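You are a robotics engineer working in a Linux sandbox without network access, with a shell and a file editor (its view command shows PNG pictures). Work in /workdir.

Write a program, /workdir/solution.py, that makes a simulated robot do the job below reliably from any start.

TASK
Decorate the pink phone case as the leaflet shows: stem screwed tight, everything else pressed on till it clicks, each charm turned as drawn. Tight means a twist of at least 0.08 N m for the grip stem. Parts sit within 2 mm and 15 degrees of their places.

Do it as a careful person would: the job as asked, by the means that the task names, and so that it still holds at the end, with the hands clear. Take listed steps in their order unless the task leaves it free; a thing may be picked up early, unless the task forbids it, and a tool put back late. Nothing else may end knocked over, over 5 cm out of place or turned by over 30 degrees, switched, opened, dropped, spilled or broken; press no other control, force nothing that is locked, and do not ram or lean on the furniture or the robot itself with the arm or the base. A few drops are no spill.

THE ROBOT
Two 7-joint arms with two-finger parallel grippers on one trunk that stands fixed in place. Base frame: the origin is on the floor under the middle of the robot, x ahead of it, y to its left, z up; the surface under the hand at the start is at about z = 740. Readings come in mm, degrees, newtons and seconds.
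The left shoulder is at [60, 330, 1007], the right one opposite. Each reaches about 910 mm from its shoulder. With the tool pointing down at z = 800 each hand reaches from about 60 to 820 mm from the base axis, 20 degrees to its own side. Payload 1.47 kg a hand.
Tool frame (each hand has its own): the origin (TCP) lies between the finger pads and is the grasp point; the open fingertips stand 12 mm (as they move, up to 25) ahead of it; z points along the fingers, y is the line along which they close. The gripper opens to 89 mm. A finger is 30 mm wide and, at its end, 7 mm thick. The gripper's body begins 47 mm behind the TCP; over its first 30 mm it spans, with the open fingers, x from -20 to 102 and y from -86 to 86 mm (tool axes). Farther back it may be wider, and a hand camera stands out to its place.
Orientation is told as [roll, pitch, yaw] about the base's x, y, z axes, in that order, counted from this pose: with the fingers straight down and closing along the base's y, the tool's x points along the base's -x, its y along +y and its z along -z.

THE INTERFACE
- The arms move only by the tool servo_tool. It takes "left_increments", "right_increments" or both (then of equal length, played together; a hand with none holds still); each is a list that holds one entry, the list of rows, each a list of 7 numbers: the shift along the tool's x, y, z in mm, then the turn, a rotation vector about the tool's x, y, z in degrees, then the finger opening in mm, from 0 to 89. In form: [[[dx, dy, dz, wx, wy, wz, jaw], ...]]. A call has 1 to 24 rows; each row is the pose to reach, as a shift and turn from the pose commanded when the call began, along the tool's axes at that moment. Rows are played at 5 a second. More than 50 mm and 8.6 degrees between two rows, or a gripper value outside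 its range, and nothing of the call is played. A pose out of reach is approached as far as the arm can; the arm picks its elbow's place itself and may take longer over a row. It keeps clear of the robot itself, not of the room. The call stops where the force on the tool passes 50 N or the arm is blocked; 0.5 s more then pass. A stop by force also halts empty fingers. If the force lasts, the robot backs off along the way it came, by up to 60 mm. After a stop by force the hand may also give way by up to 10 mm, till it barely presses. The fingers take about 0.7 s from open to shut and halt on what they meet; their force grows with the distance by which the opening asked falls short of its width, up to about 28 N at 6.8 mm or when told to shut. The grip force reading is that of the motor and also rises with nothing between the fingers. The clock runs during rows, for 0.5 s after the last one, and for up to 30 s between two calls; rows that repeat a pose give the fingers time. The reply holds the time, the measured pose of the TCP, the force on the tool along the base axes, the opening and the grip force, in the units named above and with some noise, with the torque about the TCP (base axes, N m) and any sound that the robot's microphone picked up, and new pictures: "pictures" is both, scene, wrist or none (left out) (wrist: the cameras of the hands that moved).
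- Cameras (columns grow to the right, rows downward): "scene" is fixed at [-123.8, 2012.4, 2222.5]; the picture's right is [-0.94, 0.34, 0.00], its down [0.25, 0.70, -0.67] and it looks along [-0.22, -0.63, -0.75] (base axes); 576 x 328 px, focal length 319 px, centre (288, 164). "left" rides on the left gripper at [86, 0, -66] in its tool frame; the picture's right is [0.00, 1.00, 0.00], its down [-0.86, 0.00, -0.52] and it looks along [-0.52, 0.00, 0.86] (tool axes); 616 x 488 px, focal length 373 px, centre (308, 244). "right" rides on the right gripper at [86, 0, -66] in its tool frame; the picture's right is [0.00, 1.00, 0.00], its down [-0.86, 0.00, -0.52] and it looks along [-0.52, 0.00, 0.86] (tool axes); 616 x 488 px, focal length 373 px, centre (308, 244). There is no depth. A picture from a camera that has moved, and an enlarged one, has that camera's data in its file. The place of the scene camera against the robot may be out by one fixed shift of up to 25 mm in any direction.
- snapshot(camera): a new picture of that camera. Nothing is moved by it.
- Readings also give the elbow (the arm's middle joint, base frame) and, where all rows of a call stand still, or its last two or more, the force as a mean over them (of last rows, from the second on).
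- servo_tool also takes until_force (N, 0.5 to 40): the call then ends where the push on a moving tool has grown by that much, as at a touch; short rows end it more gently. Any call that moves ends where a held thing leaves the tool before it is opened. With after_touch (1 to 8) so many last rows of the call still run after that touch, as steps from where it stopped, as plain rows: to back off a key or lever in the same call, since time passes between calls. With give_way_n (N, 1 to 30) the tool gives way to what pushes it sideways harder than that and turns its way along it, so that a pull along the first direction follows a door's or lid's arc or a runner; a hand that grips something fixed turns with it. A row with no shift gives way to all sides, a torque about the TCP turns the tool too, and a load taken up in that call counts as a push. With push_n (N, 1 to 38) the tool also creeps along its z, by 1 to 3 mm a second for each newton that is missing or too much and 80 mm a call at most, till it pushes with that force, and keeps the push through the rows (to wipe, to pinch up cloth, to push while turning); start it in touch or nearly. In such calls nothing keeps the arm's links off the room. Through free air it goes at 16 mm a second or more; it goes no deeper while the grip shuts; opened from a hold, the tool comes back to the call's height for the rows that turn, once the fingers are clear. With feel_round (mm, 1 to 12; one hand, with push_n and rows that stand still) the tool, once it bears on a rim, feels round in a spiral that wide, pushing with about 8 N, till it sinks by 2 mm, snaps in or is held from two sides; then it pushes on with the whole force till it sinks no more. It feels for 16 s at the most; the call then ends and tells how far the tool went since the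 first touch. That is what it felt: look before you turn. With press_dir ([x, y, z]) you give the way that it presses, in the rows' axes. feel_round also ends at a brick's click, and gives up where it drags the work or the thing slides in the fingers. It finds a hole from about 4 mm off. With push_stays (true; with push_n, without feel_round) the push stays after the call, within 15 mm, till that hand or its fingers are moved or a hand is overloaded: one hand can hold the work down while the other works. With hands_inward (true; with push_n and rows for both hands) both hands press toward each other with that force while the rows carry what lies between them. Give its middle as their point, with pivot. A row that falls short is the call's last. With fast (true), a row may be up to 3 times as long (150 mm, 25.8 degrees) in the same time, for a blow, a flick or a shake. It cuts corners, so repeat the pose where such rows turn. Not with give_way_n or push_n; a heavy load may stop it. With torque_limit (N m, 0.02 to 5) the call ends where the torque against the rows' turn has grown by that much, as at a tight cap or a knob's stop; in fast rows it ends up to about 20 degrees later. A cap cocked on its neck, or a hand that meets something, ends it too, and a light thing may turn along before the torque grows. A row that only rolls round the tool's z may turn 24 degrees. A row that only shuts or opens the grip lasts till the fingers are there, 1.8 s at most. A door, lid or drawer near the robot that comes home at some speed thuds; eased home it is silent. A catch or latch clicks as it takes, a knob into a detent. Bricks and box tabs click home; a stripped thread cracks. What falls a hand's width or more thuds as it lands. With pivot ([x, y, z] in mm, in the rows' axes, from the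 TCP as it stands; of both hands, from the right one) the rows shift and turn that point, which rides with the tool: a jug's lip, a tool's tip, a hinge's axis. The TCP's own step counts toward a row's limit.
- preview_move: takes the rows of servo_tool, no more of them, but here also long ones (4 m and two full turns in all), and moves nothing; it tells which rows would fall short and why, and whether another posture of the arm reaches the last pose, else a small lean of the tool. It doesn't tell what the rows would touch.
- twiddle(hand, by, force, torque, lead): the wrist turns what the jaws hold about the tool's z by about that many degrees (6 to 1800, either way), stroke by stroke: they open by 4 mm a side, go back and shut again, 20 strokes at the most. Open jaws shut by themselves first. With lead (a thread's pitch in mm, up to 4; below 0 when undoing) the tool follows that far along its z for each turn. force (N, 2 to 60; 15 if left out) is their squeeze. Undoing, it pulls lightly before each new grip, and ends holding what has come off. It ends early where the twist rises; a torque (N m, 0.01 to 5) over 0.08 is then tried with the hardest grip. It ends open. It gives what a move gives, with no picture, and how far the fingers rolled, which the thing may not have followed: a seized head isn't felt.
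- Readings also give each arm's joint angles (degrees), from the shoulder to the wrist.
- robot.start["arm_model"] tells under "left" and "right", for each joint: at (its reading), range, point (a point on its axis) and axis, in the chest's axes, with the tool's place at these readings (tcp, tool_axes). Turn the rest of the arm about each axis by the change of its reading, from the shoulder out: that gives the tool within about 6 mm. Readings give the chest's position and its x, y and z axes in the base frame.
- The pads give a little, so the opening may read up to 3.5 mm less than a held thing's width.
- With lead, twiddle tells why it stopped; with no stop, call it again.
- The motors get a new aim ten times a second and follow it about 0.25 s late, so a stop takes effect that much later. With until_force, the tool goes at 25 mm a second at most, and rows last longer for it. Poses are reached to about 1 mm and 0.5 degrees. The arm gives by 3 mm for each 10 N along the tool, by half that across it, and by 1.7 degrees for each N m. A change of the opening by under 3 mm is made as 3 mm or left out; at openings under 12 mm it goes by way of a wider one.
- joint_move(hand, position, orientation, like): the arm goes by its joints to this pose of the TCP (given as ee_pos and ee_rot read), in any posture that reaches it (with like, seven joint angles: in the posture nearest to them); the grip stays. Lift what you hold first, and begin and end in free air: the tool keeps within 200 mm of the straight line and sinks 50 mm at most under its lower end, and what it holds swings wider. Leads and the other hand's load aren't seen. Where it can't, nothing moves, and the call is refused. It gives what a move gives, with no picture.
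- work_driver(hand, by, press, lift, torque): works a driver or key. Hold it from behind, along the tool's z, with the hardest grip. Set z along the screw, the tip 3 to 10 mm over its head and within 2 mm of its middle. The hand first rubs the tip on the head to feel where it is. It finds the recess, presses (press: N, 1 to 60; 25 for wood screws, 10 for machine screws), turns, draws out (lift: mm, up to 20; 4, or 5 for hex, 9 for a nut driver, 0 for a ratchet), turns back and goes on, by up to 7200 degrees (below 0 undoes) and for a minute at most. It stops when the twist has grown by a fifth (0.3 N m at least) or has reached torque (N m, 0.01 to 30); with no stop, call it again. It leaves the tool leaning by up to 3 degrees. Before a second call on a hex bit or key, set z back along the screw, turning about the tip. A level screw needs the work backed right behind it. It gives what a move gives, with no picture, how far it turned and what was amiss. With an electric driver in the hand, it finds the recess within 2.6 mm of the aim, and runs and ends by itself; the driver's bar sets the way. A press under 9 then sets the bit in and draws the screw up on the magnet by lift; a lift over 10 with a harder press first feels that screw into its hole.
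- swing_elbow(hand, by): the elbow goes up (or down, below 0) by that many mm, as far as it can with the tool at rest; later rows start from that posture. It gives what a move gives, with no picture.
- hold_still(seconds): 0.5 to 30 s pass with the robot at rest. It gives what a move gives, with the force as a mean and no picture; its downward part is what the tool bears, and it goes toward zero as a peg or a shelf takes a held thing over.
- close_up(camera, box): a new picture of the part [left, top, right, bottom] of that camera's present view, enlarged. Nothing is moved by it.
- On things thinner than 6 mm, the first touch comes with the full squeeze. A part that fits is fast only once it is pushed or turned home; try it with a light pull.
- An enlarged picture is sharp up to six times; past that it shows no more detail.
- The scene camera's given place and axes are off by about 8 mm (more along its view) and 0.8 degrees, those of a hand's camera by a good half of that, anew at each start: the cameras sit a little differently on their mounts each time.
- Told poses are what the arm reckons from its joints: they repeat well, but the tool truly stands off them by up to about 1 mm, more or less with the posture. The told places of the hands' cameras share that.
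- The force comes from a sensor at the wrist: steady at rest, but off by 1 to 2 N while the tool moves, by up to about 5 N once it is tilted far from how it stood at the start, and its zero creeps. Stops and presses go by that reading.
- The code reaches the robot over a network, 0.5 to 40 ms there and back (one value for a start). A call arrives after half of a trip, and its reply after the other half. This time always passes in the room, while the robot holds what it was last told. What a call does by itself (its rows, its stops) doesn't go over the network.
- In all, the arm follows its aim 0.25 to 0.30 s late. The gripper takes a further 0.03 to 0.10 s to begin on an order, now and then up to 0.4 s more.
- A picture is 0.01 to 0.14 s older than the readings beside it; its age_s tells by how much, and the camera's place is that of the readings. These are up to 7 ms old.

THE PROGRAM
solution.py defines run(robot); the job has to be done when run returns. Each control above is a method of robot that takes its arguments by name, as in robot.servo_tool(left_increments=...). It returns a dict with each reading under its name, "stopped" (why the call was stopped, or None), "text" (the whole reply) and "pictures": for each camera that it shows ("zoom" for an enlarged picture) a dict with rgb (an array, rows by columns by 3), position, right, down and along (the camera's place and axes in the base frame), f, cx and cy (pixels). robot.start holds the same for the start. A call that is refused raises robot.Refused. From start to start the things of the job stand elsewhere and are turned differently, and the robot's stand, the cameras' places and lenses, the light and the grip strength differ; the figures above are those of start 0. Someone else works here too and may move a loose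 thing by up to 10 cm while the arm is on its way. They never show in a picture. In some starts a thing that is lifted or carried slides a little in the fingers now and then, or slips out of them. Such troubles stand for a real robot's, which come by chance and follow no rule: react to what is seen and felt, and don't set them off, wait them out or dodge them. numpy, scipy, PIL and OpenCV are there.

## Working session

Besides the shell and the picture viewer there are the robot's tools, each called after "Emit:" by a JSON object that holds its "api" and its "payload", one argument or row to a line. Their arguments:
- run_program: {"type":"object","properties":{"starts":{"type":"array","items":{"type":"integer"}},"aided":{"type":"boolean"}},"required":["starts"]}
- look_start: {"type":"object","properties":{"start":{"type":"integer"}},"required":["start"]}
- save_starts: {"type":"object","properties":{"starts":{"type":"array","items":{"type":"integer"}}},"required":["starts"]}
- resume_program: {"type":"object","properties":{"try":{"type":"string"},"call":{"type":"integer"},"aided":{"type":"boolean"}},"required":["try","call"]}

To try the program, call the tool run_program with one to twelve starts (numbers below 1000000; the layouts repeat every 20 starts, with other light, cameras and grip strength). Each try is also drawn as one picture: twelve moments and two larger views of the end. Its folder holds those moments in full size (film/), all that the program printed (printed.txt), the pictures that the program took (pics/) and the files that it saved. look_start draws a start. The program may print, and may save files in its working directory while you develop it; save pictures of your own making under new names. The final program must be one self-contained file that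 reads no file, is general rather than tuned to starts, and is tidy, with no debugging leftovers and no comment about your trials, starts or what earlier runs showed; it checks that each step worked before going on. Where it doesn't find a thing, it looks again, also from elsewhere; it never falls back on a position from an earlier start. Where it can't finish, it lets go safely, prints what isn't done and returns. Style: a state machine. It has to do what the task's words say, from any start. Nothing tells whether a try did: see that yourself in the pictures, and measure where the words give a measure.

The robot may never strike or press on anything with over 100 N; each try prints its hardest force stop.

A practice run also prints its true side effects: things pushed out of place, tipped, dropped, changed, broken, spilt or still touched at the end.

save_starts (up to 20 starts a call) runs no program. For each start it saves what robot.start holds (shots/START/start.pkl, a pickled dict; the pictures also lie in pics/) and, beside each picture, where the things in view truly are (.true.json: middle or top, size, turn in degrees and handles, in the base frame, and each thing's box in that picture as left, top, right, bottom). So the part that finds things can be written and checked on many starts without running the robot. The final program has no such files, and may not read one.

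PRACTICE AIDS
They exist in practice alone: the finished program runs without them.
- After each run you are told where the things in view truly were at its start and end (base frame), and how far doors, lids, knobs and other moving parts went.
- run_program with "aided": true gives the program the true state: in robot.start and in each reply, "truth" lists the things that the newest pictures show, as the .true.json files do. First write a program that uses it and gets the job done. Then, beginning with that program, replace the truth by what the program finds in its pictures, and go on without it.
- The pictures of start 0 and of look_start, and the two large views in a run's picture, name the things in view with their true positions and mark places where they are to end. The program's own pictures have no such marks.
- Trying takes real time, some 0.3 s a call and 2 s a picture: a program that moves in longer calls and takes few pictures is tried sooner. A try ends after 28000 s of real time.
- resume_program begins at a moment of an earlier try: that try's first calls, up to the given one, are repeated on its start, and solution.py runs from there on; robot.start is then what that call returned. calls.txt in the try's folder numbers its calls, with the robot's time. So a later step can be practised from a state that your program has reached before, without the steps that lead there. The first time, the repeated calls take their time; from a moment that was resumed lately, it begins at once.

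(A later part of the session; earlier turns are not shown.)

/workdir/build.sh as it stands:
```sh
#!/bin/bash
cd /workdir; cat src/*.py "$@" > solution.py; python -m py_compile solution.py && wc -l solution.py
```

```bash
cd /workdir && sed -n 1,290p src/80_job.py
```

```text
# ---------------------------------------------------------------- the job

HANDOVER_HEIGHT = 150.0
TRIES_PER_PART = 24
RETRIES_PER_HOLD = 2
STEM_PITCH = 1.25
STEM_TORQUE = 0.14


class Job:
    """The state machine. Each state is a method that returns the next one; Trouble leads to recover."""

    def __init__(self, robot):
        self.robot, self.sounds, latest = robot, set(), dict(robot.start)
        self.hands = [Hand(robot, side, latest, self.sounds) for side in ("left", "right")]
        self.parts = leaflet_parts()
        self.bench = self.hand = self.part = self.plan = None
        self.tries, self.firm, self.doubted = 0, False, set()

    def run(self):
        state = self.survey
        while state:
            try:
                state = state()
            except (Trouble, self.robot.Refused) as trouble:
                print(f"{self.part.name if self.part else 'case'}: {trouble}")
                state = self.recover

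    @property
    def home(self):
        """Whether the part at hand has clicked or been found firm."""
        return self.firm or "snap" in self.sounds

    # ---- moving about

    def other(self, hand):
        return self.hands[hand is self.hands[0]]

    def room(self):
        return Room(self.bench.blocks(without=self.part if any(hand.held for hand in self.hands) else None))

    def can_stand(self, hand, room, pose):
        return hand.reaches(pose) and room(pose(hand_points(40, WIDE_OPEN))) > 25

    def travel(self, hand, goal):
        """Brings the hand to the goal, clear of all things on the table."""
        hand.parked = False
        hand.raise_elbow()
        way = route(hand, self.room(), goal, [hand.held(self.part.shape.corners)] if hand.held else [])
        stopped = hand.follow(way) if way else "there is no free way"
        if stopped:
            raise Trouble(stopped)
        hand.settle(goal, 1.5)
        if np.linalg.norm(hand.pose.p - goal.p) > 6:
            raise Trouble("the hand fell short of its goal")

    def park(self, hand):
        if not hand.parked:
            place = np.array([340, hand.sign * 400, TABLE_HEIGHT + 280])
            pose = Pose(tool_axes(heading(place - hand.shoulder) + np.clip(hand.winding(hand.pose), 100, 260)), place)
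            hand.jaw = WIDE_OPEN
            try:
                self.travel(hand, pose)
            finally:
                if hand.pose.p[2] > TABLE_HEIGHT + 220:
                    hand.straighten(pose)
            hand.parked = True

    def go(self, hand, goal):
        """Makes this hand the one at work and brings it to the goal, after the other has made way."""
        self.park(self.other(hand))
        self.hand = hand
        self.travel(hand, goal)

    # ---- getting to know the bench

    def survey(self):
        pictures = []
        for x, y, z, lean in ((340, 190, 360, 0), (430, 130, 380, -12), (250, 130, 380, 6), (380, 330, 400, -6)):
            for hand in self.hands:
                hand.straighten(Pose(tool_axes(0, lean), [x, hand.sign * y, TABLE_HEIGHT + z]))
                pictures.append((hand, hand.look()))
            case = agreed_case([view for _, view in pictures])
            if case and len(pictures) >= 4:
                break
        else:
            raise Trouble("it is nowhere to be seen")
        self.bench = Bench(case, self.parts)
        for hand, view in pictures:
            view.gains = white_balance(view, case)
        self.bench.see_leaflets([view for _, view in pictures])
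        for hand in self.hands:
            self.calibrate(hand)
        for hand, view in pictures:
            view.camera, view.gains = view.tool @ hand.mount, np.float32(hand.gains)
        self.bench.see_all([view for _, view in pictures])
        return self.choose

    def calibrate(self, hand):
        """Finds how the hand's camera sits on its mount, from the case's holes seen from several sides."""
        case, sightings, error = self.bench.case, [], None
        for yaw, lean, offset, distance in ((20, 0, (0, -40), 230), (20, 15, (0, 50), 200), (90, 0, (0, 0), 180),
                                            (90, -12, (-30, 0), 230), (160, 0, (0, 0), 220), (160, 15, (-50, 0), 200)):
            pose = hand.viewpoint(case.p + (*offset, 0), tool_axes(hand.sign * yaw, lean), distance)
            poses = (pose.shifted(back * unit((hand.shoulder - pose.p) * [1, 1, 0])) for back in range(0, 120, 10))
            pose = next((pose for pose in poses if self.can_stand(hand, self.room(), pose)), None)
            if pose:
                self.go(hand, pose)
                view = hand.look()
                holes = spot_holes(view, spot_case(view) or case, 13)
                if len(holes) >= 4:
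                    sightings.append((view, holes))
                    hand.mount, case, error = calibrate(sightings, case)
        if len(sightings) < 4 or error > 0.5:
            raise Trouble(f"the {hand.side} camera could not be calibrated")
        hand.case = self.bench.case = case
        hand.gains = np.median([white_balance(view, case) for view, _ in sightings], axis=0)

    def see_case(self, hand, aim):
        """Brings the case's pose up to date from its free holes; those near the aim count most."""
        view, case = hand.look(), hand.case
        holes = spot_holes(view, case, 5, [name for name in HOLES if name not in (part.name for part in self.bench.seated)])
        if holes:
            places = np.array([case(place) for place, _ in holes])
            shifts = view.on_level([pixel for _, pixel in holes], case.p[2]) - places
            spreads = 0.1 + np.linalg.norm(places - aim, axis=1, keepdims=True) / 150

            def residuals(x):
                return np.r_[((np.cross(UP, places - aim) * math.radians(x[2]) + (x[0], x[1], 0) - shifts) / spreads).ravel(), x[2] / 0.4]

            x = least_squares(residuals, np.zeros(3), loss="soft_l1").x
            hand.case = Pose(spin(x[2]) @ case.R, aim + (x[0], x[1], 0) + spin(x[2]) @ (case.p - aim))
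        self.bench.case = hand.case

    # ---- finding a part

    def choose(self):
        if "pop" in self.sounds:
            self.doubt_neighbours()
        self.part = next((part for part in self.parts if part not in self.bench.seated), None)
        self.tries, self.firm = 0, False
        self.sounds.clear()
        return self.find if self.part else self.finish

    def doubt_neighbours(self):
        """Something has come loose: puts the pressed-on parts near the last one back on the list."""
        bench = self.bench
        for part in bench.seated[1:]:
            if np.linalg.norm(part.seat - self.part.seat) < 55 and part not in self.doubted:
                self.doubted.add(part)
                bench.seated.remove(part)
                bench.place(part, bench.seat(part))

    def find(self):
        part, bench = self.part, self.bench
        self.tries += 1
        if self.tries > TRIES_PER_PART:
            return self.finish
        for attempt in range(4):
            if attempt:
                self.search(attempt)
            for spot in bench.spots[part][:attempt + 1]:
                pose = self.inspect(spot)
                if pose:
                    bench.place(part, pose)
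                    return self.decide
                bench.misses[part].append(spot)
        self.tries += TRIES_PER_PART // 4
        raise Trouble("it is nowhere to be seen")

    def search(self, attempt):
        """Takes new pictures of the table, first round the part's last place, then all over."""
        bench, part = self.bench, self.part
        bench.poses.pop(part, None)
        last = [(spot + (x, y, 0), 0) for spot in bench.spots[part][:1] for x, y in ((-60, -70), (30, 70))]
        grid = [(bench.case.p + (x, y, 0), 0 if attempt == 2 else 70) for y in (280, 0, -280) for x in (-130, 110)]
        views = []
        for point, yaw in last if attempt == 1 and last else grid:
            hand = min(self.hands, key=lambda hand: np.linalg.norm(hand.shoulder - point) - 120 * (hand is self.hand))
            yaw = heading(point - hand.shoulder) + hand.sign * (35 + yaw)
            poses = (hand.viewpoint(point, tool_axes(yaw, lean), 370, -8) for lean in (15, 5, -5, -15, -25))
            pose = next((pose for pose in poses if self.can_stand(hand, self.room(), pose)), None)
            if pose:
                hand.jaw = WIDE_OPEN
                self.go(hand, pose)
                views.append(bench.mask(hand.look()))
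        bench.spots[part] = bench.likely_spots(views, part)

    def sight(self, hand, part, point, margin):
        """A close picture of a part that is expected at this point."""
        return Sight(self.bench.mask(hand.look_at(point, part.shape.radius + margin), point), part, point)

    def viewpoints(self, spot, avoid):
        """A hand and two poses from which its camera sees the spot from left and right, at a yaw not yet used."""
        room, choices = self.room(), []
        for hand in self.hands:
            favoured = (hand.winding(hand.pose) + 110 * self.bench.missed(self.part, spot)) % 360
            for winding in range(30, 331, 20):
                yaw = heading(spot - hand.shoulder) + winding
                if any(abs(wrap(yaw - used)) < 55 for used in avoid):
                    continue
                for lean, distance in ((6, 175), (-6, 175), (-18, 175), (-30, 175), (22, 175), (38, 175), (-30, 240)):
                    poses = [hand.viewpoint(spot, tool_axes(yaw, lean), distance, -12, right) for right in (-20, 20)]
                    if all(self.can_stand(hand, room, pose) for pose in poses):
                        cost = np.linalg.norm(hand.shoulder - spot) + distance + 4 * abs(lean - 6) + 0.5 * abs(winding - favoured)
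                        choices.append((cost, hand, yaw, sorted(poses, key=lambda pose: np.linalg.norm(pose.p - hand.pose.p))))
                        break
        return min(choices, key=lambda choice: choice[0])[1:] if choices else (None, None, [])

    def inspect(self, spot):
        """The part's pose, if close pictures show it at this spot."""
        part, sights, yaws, fit = self.part, [], [], None
        for _ in range(2):
            hand, yaw, poses = self.viewpoints(spot, yaws)
            yaws.append(yaw)
            for pose in poses:
                hand.jaw = WIDE_OPEN
                self.go(hand, pose)
                sight = self.sight(hand, part, spot, 14)
                if len(sight.blob) < 30 * sight.scale ** 2 and not sights:
                    return None
                if not sights:
                    spot = sight.view.on_level(sight.blob.mean(0), spot[2])
                sights.append(sight)
            fit = locate(part, sights)
            if not poses or not fit or fit.outline < 0.45 or (fit.good and fit.pose.tilt < 50):
                break
        return fit.pose if fit and fit.good else None

    # ---- deciding how to take it

    def decide(self):
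        part, bench = self.part, self.bench
        pose = bench.poses[part]
        if bench.near_seat(part, pose, 4.5, 2.5) and bench.twist(part, pose) < 11:
            if self.home:
                return self.accept
            if part in self.doubted:
                return self.tamp
        pose = bench.at_rest(part, pose)
        plan = functools.partial(plan_move, Room(bench.blocks(without=part)), self.hands, attempt=self.tries)
        self.plan = (pose.tilt < 65 and plan(head_grips(part), part.twins(pose, 5), self.seats, self.gauge, 14)
                     or pose.tilt > 140 and plan(stub_grips(part), part.twins(pose, 5), self.offers, self.hand_over, 14)
                     or plan(loose_grips(part, pose), [pose], self.rests, self.set_down, 55))
        if not self.plan:
            raise Trouble("there is no way to take it")
        in_place = self.plan.then == self.gauge and bench.near_seat(part, pose, 4.5, part.reach + 2)
        return self.reseat if in_place and (self.home or self.tries % 4) else self.pick

    def seats(self, hand, grip):
        """The poses in which the part sits as drawn."""
        return self.part.twins(self.bench.seat(self.part))

    def rests(self, hand, grip):
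        """Poses in which the part, so held, may be put down on the table."""
        turns = [tool_axes(yaw, *grip.stance) @ grip.tool.R.T for yaw in range(0, 360, 30)]
        return [Pose(R, spot + (3 - (self.part.shape.corners @ R[2]).min()) * UP)
                for spot in self.bench.free_spots(self.part)[:2] for R in turns]

    def offers(self, hand, grip):
        """Poses in which this hand holds the part's head out to the other."""
        bench = self.bench
        station = [max(bench.case.p[0] - 130, 410), bench.case.p[1] / 2, bench.table + HANDOVER_HEIGHT]
        return [Pose(swing(UP, [0, -hand.sign, 0]) @ spin(roll), station) for roll in range(0, 360, 30)]

    # ---- taking and carrying it

    def approach(self):
        hand, grip = self.plan.hand, self.plan.grip
        tool = self.plan.source @ grip.tool
        hand.jaw = grip.opening
        self.go(hand, tool.backed(HOVER))
        fit = self.see_source(self.plan, np.eye(3))
        if fit.outline < 0.5 or fit.amiss > 0.35:
            raise Trouble("it is no longer where it was")
        self.grasp(self.plan, fit.pose.p)

    def see_source(self, plan, axes):
        """A last look at the part that is to be taken. Its place along the last of the axes is taken as known."""
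        sight = self.sight(plan.hand, self.part, plan.source(self.part.shape.middle), 8)
        return Fit(self.part, [sight], plan.source, (plan.source, axes, (0.5, 0.5, 3, 3, 3, 0.05)))

    def grasp(self, plan, place):
        """Goes in and closes on the part at this place."""
        hand, grip, source = plan.hand, plan.grip, Pose(plan.source.R, place)
        tool = source @ grip.tool
        along = tool.R[:, 2]
        near = tool.backed(4 * grip.on_peg)
```

```bash
cd /workdir && sed -n 290,560p src/80_job.py
```

```text
        near = tool.backed(4 * grip.on_peg)
        if hand.move(near, 6, until_force=6):
            raise Trouble("the fingers met something on the way")
        hand.settle(near)
        if grip.on_peg and hand.touch(tool.backed(-2.5)):
            source = source.shifted(along * (along @ (hand.pose.p - tool.p)))
        hand.set_jaw(0)
        if not -grip.give < hand.gap - grip.width < 1.5 + grip.give / 4:
            raise Trouble("the fingers did not close on it as planned")
        hand.held = hand.pose.inverse @ source

    def pick(self):
        self.approach()
        return self.carry

    def carry(self):
        hand, plan = self.hand, self.plan
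        self.bench.poses.pop(self.part, None)
        stopped = hand.move(hand.command.raised(12), 4, until_force=6)
        if stopped:
            raise Trouble(stopped)
        self.firm = False
        self.sounds.discard("snap")
        hover = 12 if plan.then == self.set_down else HOVER + self.part.shape.radius / 2
        self.go(hand, (plan.target @ plan.grip.tool).raised(hover))
        return plan.then

    def hand_over(self):
        """The other hand takes the part by its head, which leaves it upright in the fingers."""
        giver, taker = self.hand, self.other(self.hand)
        grips, sources = list(head_grips(self.part, (0,), DEPTHS[1:])), self.part.twins(giver.pose @ giver.held, 180)
        plan = (plan_move(self.room(), [taker], grips, sources, self.seats, self.gauge, 14)
                or plan_move(self.room(), [taker], grips, sources, self.rests, self.set_down, 14))
        if not plan:
            raise Trouble("the other hand cannot take it")
        tool = plan.source @ plan.grip.tool
        taker.jaw, leaving = plan.grip.opening, taker
        try:
            self.travel(taker, tool.backed(3 * HOVER))
            taker.move(tool.backed(HOVER), 15)
            fit = self.see_source(plan, plan.source.R)
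            self.grasp(plan, fit.pose.p if fit.outline > 0.5 else plan.source.p)
            self.hand, self.plan, leaving = taker, plan, giver
        finally:
            leaving.let_go(6)
            leaving.withdraw(80, 0)
        self.park(giver)
        return self.carry

    def put_aside(self):
        hand, grip = self.hand, self.plan.grip
        places = sites(hand, self.room(), grip, grip.placing, self.rests(hand, grip))
        if not places:
            raise Trouble("there is no place to put it down")
        self.plan = Plan(hand, grip, None, min(places, key=lambda place: place[0])[2], self.set_down)
        return self.carry

    def set_down(self):
        hand = self.hand
        self.lower(self.plan.target @ hand.held.inverse)
        self.bench.spots[self.part] = [(hand.pose @ hand.held)(self.part.shape.middle)]
        hand.let_go(RELEASE_MARGIN)
        hand.withdraw()
        return self.find

    # ---- fitting it

    def aim(self):
        """The part's seat, turned as planned, and as the hand last saw the case."""
        seat = Pose(self.hand.case.R, self.hand.case(self.part.seat))
        if not self.part.symmetry:
            return Pose(self.plan.target.R, seat.p)
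        return max(self.part.twins(seat), key=lambda twin: twin.R[:, 0] @ self.plan.target.R[:, 0])

    def see_stem(self):
        hand, stem = self.hand, self.parts[0]
        seat = Pose(hand.case.R, hand.case(stem.seat))
        sight = self.sight(hand, stem, seat(stem.shape.middle), 6)
        fit = Fit(stem, [sight], seat, (seat, np.eye(3), (0.1, 0.1, 1, 3, 3, 0.05)))
        if fit.outline > 0.4:
            hand.case = hand.case.shifted((fit.pose.p - seat.p) * [1, 1, 0])

    def see_hold(self):
        """Finds how the part sits in the fingers; it can slide along them, and turn about their closing line."""
        part, hand = self.part, self.hand
        expected = hand.pose @ hand.held
        sight = self.sight(hand, part, expected(part.shape.middle), 8)
        axes = spin(heading(hand.pose.R[:, 1]) - 90)
        prior = expected, axes, (1.5, 5, 2, 5, 1, 0.05)
        fit = max((Fit(part, [sight], expected.shifted(shift * axes[:, 0]), prior) for shift in (0, -2.5, 2.5, -5, 5)),
                  key=lambda fit: fit.score)
        if fit.outline < 0.4:
            raise Trouble("it is not in the fingers as it should be")
        pitch = turn_of(fit.pose.R @ expected.R.T) @ axes[:, 1]
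        hand.held = hand.pose.inverse @ Pose(turn(pitch * (abs(pitch) > 6) * axes[:, 1]) @ expected.R, fit.pose.p)

    def line_up(self):
        """Looks at the seat and at the part in the fingers. Returns the tool's pose that would join them."""
        hand = self.hand
        if self.part.name == "disc":
            self.see_stem()
        else:
            self.see_case(hand, self.aim().p)
        self.see_hold()
        tool = self.aim() @ hand.held.inverse
        if self.room()(tool.raised(2)(hand_points(hand.gap, hand.gap + 3))) < 0:
            self.plan.retries = RETRIES_PER_HOLD
            raise Trouble("it has slid too far in the fingers")
        return tool

    def lower(self, tool):
        """Lowers the held part toward this pose of the tool till it touches."""
        hand = self.hand
        stopped = hand.move(tool.raised(7), 8, until_force=6)
        if not stopped:
            hand.settle(tool.raised(7))
            hand.touch(tool.raised(-8))
        if not hand.holding:
            raise Trouble("it slipped out of the fingers")

    def height(self):
        """How far the held part is above its seat."""
        return (self.hand.pose @ self.hand.held).p[2] - self.aim().p[2]

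    def gauge(self):
        """Touches down beside the seat, which tells how low the part hangs in the fingers."""
        hand, part = self.hand, self.part
        beside = 5.5 * math.copysign(1, part.seat[0]) * hand.case.R[:, 0] + part.reach * UP
        self.lower(self.line_up().shifted(beside))
        hand.held = hand.pose.inverse @ (hand.pose @ hand.held).raised(part.reach - self.height())
        hand.move(hand.command.raised(10), 5)
        hand.move((self.aim() @ hand.held.inverse).raised(HOVER))
        return self.insert

    def insert(self):
        self.lower(self.line_up())
        return self.screw if self.part.name == "stem" else self.press_home

    def reseat(self):
        """Takes hold of a part that already sits in its seat, and turns it as drawn."""
        self.approach()
        hand = self.hand
        hand.move(Pose(self.aim().R, (hand.pose @ hand.held).p) @ hand.held.inverse, 2, until_force=8)
        return self.screw if self.part.name == "stem" else self.release if self.home else self.press_home

    def press_home(self):
        hand, entered = self.hand, self.part.reach - 1.6
        hand.press(6)
        if self.height() > entered:
            hand.push(10, feel_round=3)
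        if self.height() > entered and not self.home:
            raise Trouble("it does not go into its seat")
        for force in (17, 25):
            if not self.home:
                hand.press(force)
        return self.release

    def screw(self):
        hand = self.hand
        axis = hand.held.p
        for _ in range(2):
            hand.push(5, range(8, 97, 8), pivot=axis.tolist(), torque_limit=STEM_TORQUE)
        centre = hand.pose(axis)
        self.bench.spots[self.part] = [centre + self.part.shape.middle]
        hand.let_go(PICK_MARGIN)
        hand.settle(Pose(hand.command.R, [*centre[:2], hand.pose.p[2]]))
        for _ in range(4):
            reply = hand.note(self.robot.twiddle(hand=hand.side, by=360, force=20, torque=STEM_TORQUE, lead=STEM_PITCH))
            hand.relax()
            if "torque asked for" in reply["text"]:
                self.firm = True
                return self.release
        raise Trouble("it does not get tight")

    def release(self):
        self.hand.let_go(RELEASE_MARGIN)
        self.hand.withdraw()
        return self.check

    def check(self):
        part, hand, bench = self.part, self.hand, self.bench
        hand.set_jaw(WIDE_OPEN)
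        self.see_case(hand, bench.seat(part).p)
        seat = bench.seat(part)
        bench.place(part, seat)
        sight = self.sight(hand, part, seat(part.shape.middle), 10)
        prior = seat, np.eye(3), (1, 1, 10, 3, 3, 0.05)
        fit = max((Fit(part, [sight], seat.shifted((x, y, 0)), prior) for x, y in [(0, 0), *polygon(2.5, 4)]), key=lambda fit: fit.score)
        if fit.outline < 0.5 or not bench.near_seat(part, fit.pose, 4, 1) or bench.twist(part, fit.pose) > 10:
            raise Trouble("it does not look as drawn")
        return self.accept if self.home else self.tamp

    def tamp(self):
        """Presses the part home with the shut fingertips."""
        part, bench = self.part, self.bench
        top, room = bench.seat(part).p + part.height * UP, Room(bench.blocks(without=part))
        choices = []
        for hand in self.hands:
            for lean in (0, -8, 8, -16, 16):
                for R in (tool_axes(yaw, lean) for yaw in range(0, 360, 15)):
                    pose = Pose(R, top - fingertip(0) * R[:, 2])
                    if hand.reaches(pose.raised(HOVER)):
                        detour = 2 * (hand is not self.hand) + 0.01 * angle_between(R[:, 0], hand.pose.R[:, 0])
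                        choices.append((0.3 * abs(lean) + detour - min(room(pose(hand_points(0, 0))), 6), hand, pose))
        _, hand, pose = min(choices, key=lambda choice: choice[0])
        hand.jaw = 0
        self.go(hand, pose.raised(HOVER))
        hand.move(pose.raised(6), 8, until_force=6)
        hand.settle(pose.raised(6))
        hand.touch(pose.raised(-4))
        hand.press(32)
        hand.withdraw()
        self.firm = part in self.doubted
        if not self.home:
            raise Trouble("it would not click home")
        return self.check

    def accept(self):
        self.bench.seated.append(self.part)
        return self.choose

    # ---- endings

    def recover(self):
        """Frees the hand. With the part still in the fingers, tries again or puts it aside; else looks afresh."""
        self.tries += 1
        hand = self.hand
        if self.tries > TRIES_PER_PART + 4:
            return self.finish
        if hand and not hand.parked:
            hand.relax()
            if hand.holding and not hand.withdraw(4, 20):
                self.plan.retries += 1
                return self.put_aside if self.plan.retries > RETRIES_PER_HOLD else self.carry
            if hand.held:
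                self.bench.spots[self.part] = [np.array([*hand.pose.p[:2], self.bench.table + 15])]
            hand.let_go(RELEASE_MARGIN)
            hand.withdraw()
            self.park(hand)
        return self.find if self.part else self.survey

    def finish(self):
        for hand in self.hands if self.bench else ():
            try:
                if hand.holding:
                    hand.move(hand.command.raised(-250), 8, until_force=3)
                    hand.let_go(RELEASE_MARGIN)
                    hand.withdraw()
                self.park(hand)
            except (Trouble, self.robot.Refused) as trouble:
                print(f"parking: {trouble}")
        left = [part.name for part in self.parts if not self.bench or part not in self.bench.seated]
        print("Not done: " + ", ".join(left) if left else "The case is decorated.")
        return None


def run(robot):
    Job(robot).run()
```

```bash
cd /workdir && cat tmp/mc.py; cat dev/scramble.py; cat tmp/opt.py; cat dev/trace.py; cat dev/sum.py
```

```text
exec(open('/workdir/dev/lib.py').read())
from scipy.spatial import ConvexHull
class Rb:
    start=pickle.load(open('/workdir/shots/0/start.pkl','rb')); Refused=ValueError
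J=Job(Rb)
def stable(part):
    pts=part.shape.corners; com=part.shape.bulk.mean(0); h=ConvexHull(pts); out=[]
    for eq,sim in zip(h.equations,h.simplices):
        n=eq[:3]; q=com-(n@com+eq[3])*n; A=pts[sim].T
        w=np.linalg.lstsq(np.vstack([A,np.ones(3)]),np.r_[q,1],rcond=None)[0]
        if w.min()>-1e-6:
            t=angle_between(-n,UP); hh=-(n@com+eq[3])
            if not any(abs(t-a)<4 and abs(hh-b)<0.3 for a,b,_ in out): out.append((t,hh,swing(n,-UP)))
    return out
ST={p:stable(p) for p in J.parts}
rng=np.random.default_rng(int(sys.argv[1])); res={}
for it in range(int(sys.argv[2])):
    cx,cy=[(488,20),(588,-30),(638,70),(538,70)][rng.integers(4)]
    case=Pose(spin(-90),[cx,cy,769]); B=J.bench=Bench(case,J.parts)
    B.trays=[Block.box(Pose(spin(-90),[cx,cy+s*175,752]),TRAY_SIZE) for s in(1,-1)]
    k=rng.integers(10); part=J.part=J.parts[k]; B.seated=J.parts[:k]
    t,hh,R=ST[part][rng.integers(len(ST[part]))]
    R=spin(rng.uniform(0,360))@R; c=part.shape.corners@R.T; kind=['jigwall','traywall','ledge','case'][rng.integers(4)]; s=rng.choice([-1,1]); gap=rng.uniform(0,3)
    ext=(-s*c[:,1]).max(); ext2=(s*c[:,1]).max()
    if kind=='jigwall': p=[cx+rng.uniform(-70,70),cy+s*(60+gap+ext),740]
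    elif kind=='traywall': p=[cx+rng.uniform(-60,60),cy+s*(130-gap-ext2),740]
    elif kind=='ledge':
        p=[cx+rng.uniform(-70,70),cy+s*(40.5+gap+ext),756]
        if abs(p[1]+(R@part.shape.middle)[1]-cy)>58: continue
    else: p=[cx+rng.uniform(-75,75),cy+rng.uniform(-33,33),769]
    pose=Pose(R,np.array(p)-c[:,2].min()*UP)
    if kind=='case' and len(B.seated) and Room(B.blocks(without=part)[5:])(pose(part.shape.points))<0: continue
    B.poses={part:pose}; J.plan=None; J.tries=1; t0=time.time()
    try: J.decide()
    except Trouble: pass
    res.setdefault(kind,[]).append(J.plan is None)
    if J.plan is None: print('NONE',it,part.name,'T%.0f'%t,kind,'gap %.1f'%gap,(pose.p-case.p).round(),'%.0fs'%(time.time()-t0),flush=True)
print({k:(sum(v),len(v)) for k,v in res.items()})

# ---- dev: drop every part once on its way, to practise the recovery
_carry=Job.carry; _dropped=set(); _RNG=[None]
def carry(self):
    hand=self.hand
    if _RNG[0] is None: _RNG[0]=np.random.default_rng(int(abs(self.robot.start['pictures']['left']['rgb'].astype(int).sum()))%100000+SEED)
    rng=_RNG[0]
    if self.part in _dropped or self.plan.then!=self.gauge or self.part.name in SKIP: return _carry(self)
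    _dropped.add(self.part); self.bench.poses.pop(self.part,None)
    hand.move(hand.command.raised(12),4)
    goal=(self.plan.target@self.plan.grip.tool).raised(HOVER+5); s=rng.uniform(0.05,0.95); a=hand.command
    way=unit((goal.p-a.p)*[1,1,0]); speed=rng.uniform(*SPEED)
    p=a.p+s*(goal.p-a.p)-way*speed*0.6; p[2]=max(a.p[2]+8,818)+rng.uniform(0,15)
    if abs(p[0]-self.bench.case.p[0])<190 and abs(p[1]-self.bench.case.p[1])<150: p[2]+=10
    R=turn(rng.normal(0,TILT,3)*[1,1,0])@a.R
    if not hand.reaches(Pose(R,p)): R=a.R
    self.go(hand,Pose(R,p))
    d=hand.command.R.T@way*speed*0.2; hand.jaw=hand.gap+16
    hand.play([(d*k,(0,0,0),0 if k<3 else hand.jaw) for k in range(1,7)]); hand.track(afresh=True); hand.set_jaw(0)
    raise Trouble('DROPPED v%.0f'%speed)
Job.carry=carry
SEED=11; SKIP=(); SPEED=(40,90); TILT=10


# ---- dev tracing
import pickle,time,traceback,builtins
np.set_printoptions(suppress=True,linewidth=200,precision=2)
_LOG=open('trace.txt','w'); _J=[None]; _T={}; _N=[0]; _DATA=[]
def L(*a): builtins.print('%6.1f'%(_J[0].hands[0].latest['t'] if _J[0] else 0),*a,file=_LOG,flush=True)
def print(*a): L('PRINT',*a); builtins.print(*a)
def _tn(n): return {'stem':'grip stem','guard':'camera guard','disc':'grip disc'}.get(n,n+' charm')
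_note=Hand.note
def note(self,r):
    _note(self,r); _N[0]+=1
    t=r.get('truth')
    if t:
        if isinstance(t,dict): t=t['things']
        _T.update({x['name']:x for x in t})
    if not r.get('pictures'):
        tx=r['text']; h=[l.strip().replace('the force on the tool changed by as much as was asked; the commanded pose now lies on the row\'s line, as far along as the tool got','UF')[:200] for l in tx.split('\n') if not l.startswith(('left_','right_','chest','t:','left joints','right joints','truth'))]
        L('   #%d'%_N[0],self.side[0],self.pose.p,'w%.0f'%self.winding(self.pose),'E%.0f'%(unit(np.cross(UP,self.pose([0,0,-WRIST])-self.shoulder))@(self.read('elbow')-self.shoulder)),'F',self.force,'gap',self.gap,*h)
    return r
Hand.note=note
_fit=Fit.__init__; _FITS=[]
def fit_init(self,part,sights,*a,**k): _fit(self,part,sights,*a,**k); self.sights=sights; self.part=part; _FITS.append(self)
Fit.__init__=fit_init
def _show(tag):
    if not _FITS: return
    F=max((f for f in _FITS if f.sights[-1] is _FITS[-1].sights[-1]),key=lambda f:f.score); _FITS.clear(); part=F.part; t=_T.get(_tn(part.name))
    e=''
    if t: e='err %s T%d'%(min((P(part.shape.middle)-t['centre'] for P in part.twins(F.pose,360)),key=np.linalg.norm).round(1),t['tilt'])
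    L(' fit',tag,F.pose.p,'tilt %.1f yaw %.1f score %.0f out %.2f amiss %.2f'%(F.pose.tilt,heading(F.pose.R[:,0]),F.score,F.outline,F.amiss),e)
    ims=[]
    for s,k in zip(F.sights,F.slack):
        im=np.clip(s.view.rgb*1.4,0,255).astype(np.uint8); P=F.pose.shifted(k)
        pts,ac,ln,outer=part.shape.visible(P.inverse(s.view.camera.p))
        for u,o in zip(s.view.project(P(pts)),outer): cv2.circle(im,tuple(int(x*16) for x in u),30,(0,255,0) if o else (255,0,255),-1,16,4)
        cv2.putText(im,'%d %s %s'%(_N[0],part.name,tag),(5,30),0,0.9,(255,255,255),2); ims.append(im)
    cv2.imwrite('f%03d_%s_%s.jpg'%(_N[0],part.name,tag),np.hstack(ims)[...,::-1])
def _wrap(name,state):
    f=getattr(Job,name)
    def g(self,*a,**k):
        _J[0]=self; t0=time.process_time()
        if state: L('==',name,self.part.name if self.part else '')
        if name=='see_hold': h0=self.hand.held
        if name in('see_case','see_stem'): c0=self.hand.case
        try: r=f(self,*a,**k)
        except Trouble: raise
        except Exception: L(traceback.format_exc()); raise
        finally:
            if name in('inspect','see_hold','see_stem','check','see_source') or state: _show(name)
        if name=='see_hold': L(' held',self.hand.held.p,'moved',self.hand.held.p-h0.p,'turn',turn_of(self.hand.held.R@h0.R.T))
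        if name in('see_case','see_stem'): L(' case',self.hand.case.p,'moved',self.hand.case(self.part.seat)-c0(self.part.seat),'yaw %.2f'%heading(self.hand.case.R[:,0]))
        if name=='calibrate': L(' mount',a[0].mount.p-CAMERA_MOUNT.p,'case',a[0].case.p)
        if name=='decide' and self.plan: p=self.plan; L(' plan',p.hand.side,'('+p.then.__name__[:4]+',%.0f,%.0f,%.0f)'%(heading(p.grip.tool.R[:,1]),angle_between(p.grip.tool.R[:,2],-UP),(p.grip.tool.inverse(self.part.shape.middle))[0]),'w %.1f'%p.grip.width,'pick',np.array(p.hand.posture(p.source@p.grip.tool)).round(),'put',np.array(p.hand.posture(p.target@p.grip.tool)).round(),'cpu %.1f'%(time.process_time()-t0))
        if name=='check' and _tn(self.part.name) in _T: L(' TRUTH',_T[_tn(self.part.name)],'seat',self.bench.seat(self.part).p)
        return r
    g.__name__=name; setattr(Job,name,g)
for _n in 'survey find decide pick carry gauge insert screw release check recover finish tamp set_down nudge hand_over put_aside reseat'.split():
    if hasattr(Job,_n): _wrap(_n,True)
for _n in 'inspect see_hold see_case see_stem calibrate see_source'.split():
    if hasattr(Job,_n): _wrap(_n,False)

def _hw(name):
    f=getattr(Hand,name)
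    def g(self,*a,**k):
        r=f(self,*a,**k); J=_J[0]
        if self.held and J.plan and J.plan.then==J.gauge: L(' >',name,a[0] if name!='touch' else '',((self.pose@self.held).p-J.aim().p).round(1),J.sounds or '')
        return r
    setattr(Hand,name,g)
for _n in('touch','press','push'): _hw(_n)
import sys,glob,re
for f in sorted(glob.glob(f'/workdir/runs/{sys.argv[1]}*/trace.txt')):
    print('#####',f.split('/')[-2]); line=''
    for l in open(f):
        l=re.sub(r' +',' ',l.strip()).replace('[ ','[').replace(' ]',']'); t,_,b=l.partition(' ')
        if b.startswith('== '):
            w=b.split()
            if w[1]=='find': print(line); line=f'{t} {w[2]}:'
            elif w[1] not in('decide','pick','carry','gauge','insert','release','check','survey','screw'): line+=' '+w[1].upper()
        elif b.startswith('fit inspect'): line+=' T'+re.search(r'tilt (\d+)',b)[1]
        elif b.startswith('plan'): line+=' '+b[5]+b[b.index('('):b.index(')')+1].replace(' ','')
        elif b.startswith('>') and len(sys.argv)>2: line+=' '+b[2:].replace('touch ','t').replace('press ','p').replace("{'snap'}",'S')
        elif b.startswith('PRINT'): line+=' !!'+b[6:].split(': ',1)[-1][:110]
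        elif b.startswith('fit check') and len(sys.argv)>2: line+=' chk'+re.search(r'out (\S+)',b)[1]
        elif b.startswith('TRUTH'):
            d=eval(b[6:b.index('}')+1]); line+=' =>z%d y%d T%d'%(d['centre'][2],d['yaw'],d['tilt'])
        elif 'pop' in b or 'thud' in b or 'leant' in b or 'Traceback' in b: line+=' **'+re.search('pop|thud|leant|Traceback',b)[0]
    print(line)
```

```bash
cd /workdir && time timeout 550 python tmp/mc.py 1 60
```

```text
{'jigwall': (0, 20), 'case': (0, 7), 'ledge': (0, 8), 'traywall': (0, 18)}
real	3m15.852s
user	3m14.211s
sys	0m0.149s
```

```bash
cd /workdir && cp -r src bak/src_049 && echo "SEED=12; SKIP=('stem','guard','round','square','triangle','hexagon','diamond','disc'); SPEED=(40,90); TILT=10" > tmp/opt.py && ./build.sh dev/trace.py dev/scramble.py tmp/opt.py
```

```text
1806 solution.py
```

Emit:
{"api": "run_program", "payload": {
  "starts": [200,201,202,203,204,205,206,207],
  "aided": true
}}

```text
start 200: the program ran to its end; ended at 743 s after 465 calls; force stops 0; side effects: none; picture: runs/049_start200/film.png
truly, at the start (base frame, mm): star charm middle [499.0, 120.0, 754.0], turned -70.0 degrees; round charm middle [548.0, 120.0, 754.0], turned -90.0 degrees; triangle charm middle [525.0, -231.0, 754.0], turned -115.0 degrees; square charm middle [448.0, 120.0, 754.0], turned -60.0 degrees; heart charm middle [460.0, -225.0, 758.0], turned -121.0 degrees; diamond charm middle [548.0, -180.0, 754.0], turned -120.0 degrees; hexagon charm middle [553.0, 157.0, 758.0], turned -30.0 degrees; camera guard middle [676.0, 164.0, 744.0], turned -61.0 degrees; grip stem middle [448.0, -180.0, 759.0], turned -90.0 degrees; grip disc middle [419.0, -109.0, 745.0], turned -169.0 degrees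; pentagon charm middle [499.0, -180.0, 754.0], turned -65.0 degrees; charm case middle [488.0, -30.0, 762.0], turned -90.0 degrees; oval charm middle [473.0, 170.0, 754.0], turned -65.0 degrees
truly, at the end (base frame, mm): round charm middle [522.0, -51.0, 771.0], turned -104.0 degrees; triangle charm middle [457.0, -6.0, 771.0], turned -89.0 degrees; square charm middle [455.0, -56.0, 771.0], turned -90.0 degrees; heart charm middle [436.0, -31.0, 771.0], turned -90.0 degrees; diamond charm middle [418.0, -6.0, 771.0], turned -91.0 degrees; hexagon charm middle [419.0, -56.0, 771.0], turned -30.0 degrees; camera guard middle [534.0, -11.0, 770.0], turned -90.0 degrees; grip stem middle [483.0, -30.0, 776.0], turned 106.0 degrees; grip disc middle [483.0, -30.0, 787.0], turned -164.0 degrees; purple lead middle [388.0, 465.0, 742.0]; oval charm middle [473.0, 170.0, 754.0], turned -65.0 degrees; pentagon charm middle [499.0, -180.0, 754.0], turned -65.0 degrees; pocket power bank middle [623.0, 495.0, 771.0], turned -90.0 degrees; pocket power bank middle [623.0, 550.0, 771.0], turned -90.0 degrees; pocket power bank middle [623.0, 605.0, 771.0], turned -90.0 degrees
star: DROPPED v51
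heart: DROPPED v51
The case is decorated.

start 201: the program ran to its end; ended at 761 s after 474 calls; force stops 0; side effects: none; picture: runs/049_start201/film.png
truly, at the start (base frame, mm): star charm middle [549.0, 220.0, 754.0], turned -70.0 degrees; round charm middle [609.0, 277.0, 758.0], turned 142.0 degrees; triangle charm middle [575.0, -131.0, 754.0], turned -115.0 degrees; square charm middle [498.0, 220.0, 754.0], turned -60.0 degrees; heart charm middle [523.0, -130.0, 754.0], turned -50.0 degrees; diamond charm middle [612.0, -124.0, 758.0], turned 3.0 degrees; hexagon charm middle [573.0, 270.0, 754.0], turned -75.0 degrees; camera guard middle [436.0, -44.0, 744.0], turned 133.0 degrees; grip stem middle [498.0, -80.0, 759.0], turned -90.0 degrees; grip disc middle [566.0, -199.0, 745.0], turned -154.0 degrees; charm case middle [538.0, 70.0, 762.0], turned -90.0 degrees; oval charm middle [523.0, 270.0, 754.0], turned -65.0 degrees; pentagon charm middle [549.0, -80.0, 754.0], turned -65.0 degrees
truly, at the end (base frame, mm): round charm middle [571.0, 48.0, 771.0], turned 117.0 degrees; triangle charm middle [507.0, 94.0, 771.0], turned -90.0 degrees; square charm middle [504.0, 44.0, 771.0], turned -90.0 degrees; heart charm middle [486.0, 69.0, 771.0], turned -93.0 degrees; diamond charm middle [468.0, 94.0, 771.0], turned 89.0 degrees; hexagon charm middle [468.0, 44.0, 771.0], turned -90.0 degrees; camera guard middle [584.0, 88.0, 770.0], turned 90.0 degrees; grip stem middle [533.0, 69.0, 776.0], turned 108.0 degrees; grip disc middle [533.0, 69.0, 787.0], turned -127.0 degrees; purple lead middle [438.0, 565.0, 742.0]; oval charm middle [523.0, 270.0, 754.0], turned -65.0 degrees
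star: DROPPED v78
heart: DROPPED v84
The case is decorated.

start 202: the program ran to its end; ended at 671 s after 438 calls; force stops 0; side effects: none; picture: runs/049_start202/film.png
truly, at the start (base frame, mm): star charm middle [499.0, 220.0, 754.0], turned -70.0 degrees; round charm middle [547.0, 280.0, 758.0], turned 122.0 degrees; triangle charm middle [525.0, -131.0, 754.0], turned -115.0 degrees; square charm middle [448.0, 220.0, 754.0], turned -60.0 degrees; heart charm middle [473.0, -132.0, 757.0], turned 25.0 degrees; diamond charm middle [548.0, -80.0, 754.0], turned -120.0 degrees; hexagon charm middle [509.0, 256.0, 758.0], turned 88.0 degrees; camera guard middle [360.0, -24.0, 744.0], turned 128.0 degrees; grip stem middle [448.0, -80.0, 759.0], turned -90.0 degrees; grip disc middle [322.0, 81.0, 745.0], turned 176.0 degrees; pentagon charm middle [499.0, -80.0, 754.0], turned -65.0 degrees; oval charm middle [473.0, 270.0, 754.0], turned -65.0 degrees; charm case middle [488.0, 70.0, 762.0], turned -90.0 degrees; leaflet middle [749.0, -31.0, 873.0], turned -104.0 degrees
truly, at the end (base frame, mm): star charm middle [552.0, 49.0, 771.0], turned 126.0 degrees; round charm middle [521.0, 49.0, 771.0], turned 135.0 degrees; triangle charm middle [457.0, 95.0, 771.0], turned -90.0 degrees; square charm middle [454.0, 45.0, 771.0], turned -90.0 degrees; heart charm middle [436.0, 70.0, 771.0], turned -90.0 degrees; diamond charm middle [418.0, 95.0, 771.0], turned -91.0 degrees; hexagon charm middle [418.0, 45.0, 771.0], turned 90.0 degrees; camera guard middle [534.0, 89.0, 770.0], turned 90.0 degrees; grip stem middle [483.0, 70.0, 776.0], turned 107.0 degrees; grip disc middle [483.0, 70.0, 787.0], turned -170.0 degrees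; oval charm middle [473.0, 270.0, 754.0], turned -65.0 degrees; purple lead middle [388.0, 565.0, 742.0]; pocket power bank middle [623.0, 595.0, 771.0], turned -90.0 degrees; charm case middle [487.0, 70.0, 762.0], turned -90.0 degrees
star: DROPPED v46
heart: DROPPED v82
The case is decorated.

start 203: the program ran to its end; ended at 799 s after 500 calls; force stops 0; side effects: none; picture: runs/049_start203/film.png
truly, at the start (base frame, mm): star charm middle [449.0, 270.0, 754.0], turned -70.0 degrees; round charm middle [498.0, 270.0, 754.0], turned -90.0 degrees; triangle charm middle [495.0, -72.0, 758.0], turned 120.0 degrees; square charm middle [407.0, 274.0, 758.0], turned -105.0 degrees; heart charm middle [423.0, -80.0, 754.0], turned -50.0 degrees; diamond charm middle [498.0, -30.0, 754.0], turned -120.0 degrees; hexagon charm middle [473.0, 320.0, 754.0], turned -75.0 degrees; camera guard middle [271.0, -56.0, 744.0], turned 11.0 degrees; grip stem middle [398.0, -30.0, 759.0], turned -90.0 degrees; grip disc middle [269.0, 124.0, 745.0], turned 12.0 degrees; pentagon charm middle [449.0, -30.0, 754.0], turned -65.0 degrees; charm case middle [438.0, 120.0, 762.0], turned -90.0 degrees; oval charm middle [423.0, 320.0, 754.0], turned -65.0 degrees; leaflet middle [700.0, 157.0, 873.0], turned -72.0 degrees
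truly, at the end (base frame, mm): star charm middle [504.0, 100.0, 771.0], turned -89.0 degrees; round charm middle [471.0, 100.0, 771.0], turned -113.0 degrees; triangle charm middle [403.0, 148.0, 771.0], turned 29.0 degrees; square charm middle [404.0, 96.0, 771.0], turned -90.0 degrees; heart charm middle [386.0, 121.0, 771.0], turned -90.0 degrees; diamond charm middle [368.0, 146.0, 771.0], turned -91.0 degrees; hexagon charm middle [368.0, 96.0, 771.0], turned -150.0 degrees; camera guard middle [484.0, 140.0, 770.0], turned 90.0 degrees; grip stem middle [433.0, 121.0, 776.0], turned 113.0 degrees; grip disc middle [433.0, 121.0, 787.0], turned 28.0 degrees; purple lead middle [338.0, 615.0, 742.0]; small purple plug middle [457.0, 591.0, 744.0], turned -90.0 degrees; large purple plug middle [458.0, 639.0, 744.0], turned -90.0 degrees; charm case middle [437.0, 121.0, 762.0], turned -90.0 degrees; pocket power bank middle [573.0, 645.0, 771.0], turned -90.0 degrees
star: DROPPED v60
heart: DROPPED v76
The case is decorated.

start 204: the program ran to its end; ended at 940 s after 530 calls; force stops 0; side effects: none; picture: runs/049_start204/film.png
truly, at the start (base frame, mm): star charm middle [639.0, 265.0, 758.0], turned -80.0 degrees; round charm middle [698.0, 270.0, 754.0], turned -90.0 degrees; triangle charm middle [675.0, -81.0, 754.0], turned -115.0 degrees; square charm middle [598.0, 270.0, 754.0], turned -60.0 degrees; heart charm middle [623.0, -80.0, 754.0], turned -50.0 degrees; diamond charm middle [698.0, -30.0, 754.0], turned -120.0 degrees; hexagon charm middle [673.0, 320.0, 754.0], turned -75.0 degrees; camera guard middle [594.0, 409.0, 744.0], turned -2.0 degrees; grip stem middle [598.0, -30.0, 759.0], turned -90.0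 degrees; grip disc middle [475.0, -169.0, 745.0], turned 162.0 degrees; oval charm middle [623.0, 320.0, 754.0], turned -65.0 degrees; pentagon charm middle [649.0, -30.0, 754.0], turned -65.0 degrees; charm case middle [638.0, 120.0, 762.0], turned -90.0 degrees; purple lead middle [538.0, 615.0, 742.0]
truly, at the end (base frame, mm): star charm middle [703.0, 99.0, 771.0], turned 127.0 degrees; round charm middle [672.0, 99.0, 771.0], turned -104.0 degrees; triangle charm middle [607.0, 145.0, 771.0], turned -90.0 degrees; square charm middle [605.0, 95.0, 771.0], turned -90.0 degrees; heart charm middle [586.0, 119.0, 771.0], turned -90.0 degrees; diamond charm middle [568.0, 144.0, 771.0], turned -91.0 degrees; hexagon charm middle [569.0, 94.0, 771.0], turned -90.0 degrees; camera guard middle [684.0, 139.0, 770.0], turned -90.0 degrees; grip stem middle [633.0, 120.0, 776.0], turned 104.0 degrees; grip disc middle [633.0, 120.0, 787.0], turned -169.0 degrees; purple lead middle [538.0, 615.0, 742.0]
star: DROPPED v87
star: it is no longer where it was
heart: DROPPED v41
The case is decorated.

start 205: the program ran to its end; ended at 833 s after 490 calls; force stops 0; side effects: none; picture: runs/049_start205/film.png
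truly, at the start (base frame, mm): star charm middle [499.0, 220.0, 754.0], turned -70.0 degrees; round charm middle [537.0, 221.0, 758.0], turned 44.0 degrees; triangle charm middle [525.0, -131.0, 754.0], turned -115.0 degrees; square charm middle [457.0, 237.0, 758.0], turned 69.0 degrees; heart charm middle [470.0, -119.0, 758.0], turned -76.0 degrees; diamond charm middle [548.0, -80.0, 754.0], turned -120.0 degrees; hexagon charm middle [532.0, 259.0, 758.0], turned 5.0 degrees; camera guard middle [629.0, 263.0, 744.0], turned 121.0 degrees; grip stem middle [448.0, -80.0, 759.0], turned -90.0 degrees; grip disc middle [462.0, -13.0, 745.0], turned 1.0 degrees; charm case middle [488.0, 70.0, 762.0], turned -90.0 degrees; oval charm middle [473.0, 270.0, 754.0], turned -65.0 degrees; pentagon charm middle [499.0, -80.0, 754.0], turned -65.0 degrees; leaflet middle [760.0, -3.0, 873.0], turned -91.0 degrees
truly, at the end (base frame, mm): star charm middle [553.0, 50.0, 771.0], turned 54.0 degrees; round charm middle [521.0, 50.0, 771.0], turned 25.0 degrees; triangle charm middle [457.0, 95.0, 771.0], turned -90.0 degrees; square charm middle [454.0, 45.0, 771.0], turned 90.0 degrees; heart charm middle [436.0, 70.0, 771.0], turned -91.0 degrees; diamond charm middle [418.0, 95.0, 771.0], turned -91.0 degrees; hexagon charm middle [418.0, 45.0, 771.0], turned -30.0 degrees; camera guard middle [534.0, 90.0, 770.0], turned 91.0 degrees; grip stem middle [483.0, 70.0, 776.0], turned 108.0 degrees; grip disc middle [483.0, 70.0, 787.0], turned 12.0 degrees; oval charm middle [473.0, 270.0, 754.0], turned -65.0 degrees; purple lead middle [388.0, 565.0, 742.0]; pocket power bank middle [623.0, 595.0, 771.0], turned -90.0 degrees; charm case middle [487.0, 70.0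, 762.0], turned -90.0 degrees; pentagon charm middle [499.0, -80.0, 754.0], turned -65.0 degrees
star: DROPPED v57
star: it is no longer where it was
heart: DROPPED v79
The case is decorated.

start 206: the program ran to its end; ended at 787 s after 488 calls; force stops 0; side effects: none; picture: runs/049_start206/film.png
truly, at the start (base frame, mm): star charm middle [599.0, 170.0, 754.0], turned -70.0 degrees; round charm middle [648.0, 170.0, 754.0], turned -90.0 degrees; triangle charm middle [659.0, -172.0, 758.0], turned 107.0 degrees; square charm middle [563.0, 172.0, 758.0], turned 175.0 degrees; heart charm middle [573.0, -180.0, 754.0], turned -50.0 degrees; diamond charm middle [648.0, -130.0, 754.0], turned -120.0 degrees; hexagon charm middle [623.0, 220.0, 754.0], turned -75.0 degrees; camera guard middle [394.0, -11.0, 744.0], turned -10.0 degrees; grip stem middle [548.0, -130.0, 759.0], turned -90.0 degrees; grip disc middle [632.0, -60.0, 745.0], turned -88.0 degrees; oval charm middle [573.0, 220.0, 754.0], turned -65.0 degrees; charm case middle [588.0, 20.0, 762.0], turned -90.0 degrees; pentagon charm middle [599.0, -130.0, 754.0], turned -65.0 degrees
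truly, at the end (base frame, mm): star charm middle [653.0, -2.0, 771.0], turned 127.0 degrees; round charm middle [621.0, -1.0, 771.0], turned -104.0 degrees; triangle charm middle [553.0, 47.0, 771.0], turned 31.0 degrees; square charm middle [554.0, -6.0, 771.0], turned -180.0 degrees; heart charm middle [536.0, 19.0, 771.0], turned -90.0 degrees; hexagon charm middle [518.0, -6.0, 771.0], turned -90.0 degrees; camera guard middle [634.0, 39.0, 770.0], turned 90.0 degrees; grip stem middle [583.0, 19.0, 776.0], turned 102.0 degrees; grip disc middle [583.0, 19.0, 787.0], turned -78.0 degrees
star: DROPPED v50
heart: DROPPED v68
heart: it is no longer where it was
The case is decorated.

start 207: the program ran to its end; ended at 1019 s after 575 calls; force stops 1, the hardest at 50 N; side effects: none; picture: runs/049_start207/film.png
truly, at the start (base frame, mm): star charm middle [505.0, 232.0, 758.0], turned 107.0 degrees; round charm middle [548.0, 220.0, 754.0], turned -90.0 degrees; triangle charm middle [509.0, -125.0, 758.0], turned 12.0 degrees; square charm middle [448.0, 220.0, 754.0], turned -60.0 degrees; heart charm middle [473.0, -130.0, 754.0], turned -50.0 degrees; diamond charm middle [548.0, -80.0, 754.0], turned -120.0 degrees; hexagon charm middle [523.0, 270.0, 754.0], turned -75.0 degrees; camera guard middle [338.0, 57.0, 744.0], turned -76.0 degrees; grip stem middle [448.0, -80.0, 759.0], turned -90.0 degrees; grip disc middle [341.0, -66.0, 745.0], turned -142.0 degrees; oval charm middle [473.0, 270.0, 754.0], turned -65.0 degrees; charm case middle [488.0, 70.0, 762.0], turned -90.0 degrees; pentagon charm middle [499.0, -80.0, 754.0], turned -65.0 degrees; leaflet middle [720.0, 152.0, 873.0], turned -95.0 degrees
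truly, at the end (base frame, mm): star charm middle [552.0, 48.0, 771.0], turned 126.0 degrees; round charm middle [521.0, 49.0, 771.0], turned -136.0 degrees; triangle charm middle [453.0, 97.0, 771.0], turned 30.0 degrees; square charm middle [454.0, 45.0, 771.0], turned -90.0 degrees; heart charm middle [436.0, 70.0, 771.0], turned -90.0 degrees; diamond charm middle [418.0, 95.0, 771.0], turned -92.0 degrees; hexagon charm middle [418.0, 45.0, 771.0], turned 151.0 degrees; camera guard middle [534.0, 89.0, 770.0], turned -90.0 degrees; grip stem middle [483.0, 70.0, 776.0], turned 106.0 degrees; grip disc middle [483.0, 70.0, 787.0], turned -121.0 degrees; oval charm middle [473.0, 270.0, 754.0], turned -65.0 degrees; pocket power bank middle [623.0, 595.0, 771.0], turned -90.0 degrees; charm case middle [487.0, 70.0, 762.0], turned -90.0 degrees
star: DROPPED v47
heart: DROPPED v49
heart: stopped in row 12 (right hand): the held thing left the tool; the commanded pose is now the measured one
hexagon: stopped in row 10 (left hand): the held thing left the tool; the commanded pose is now the measured one
The case is decorated.
```

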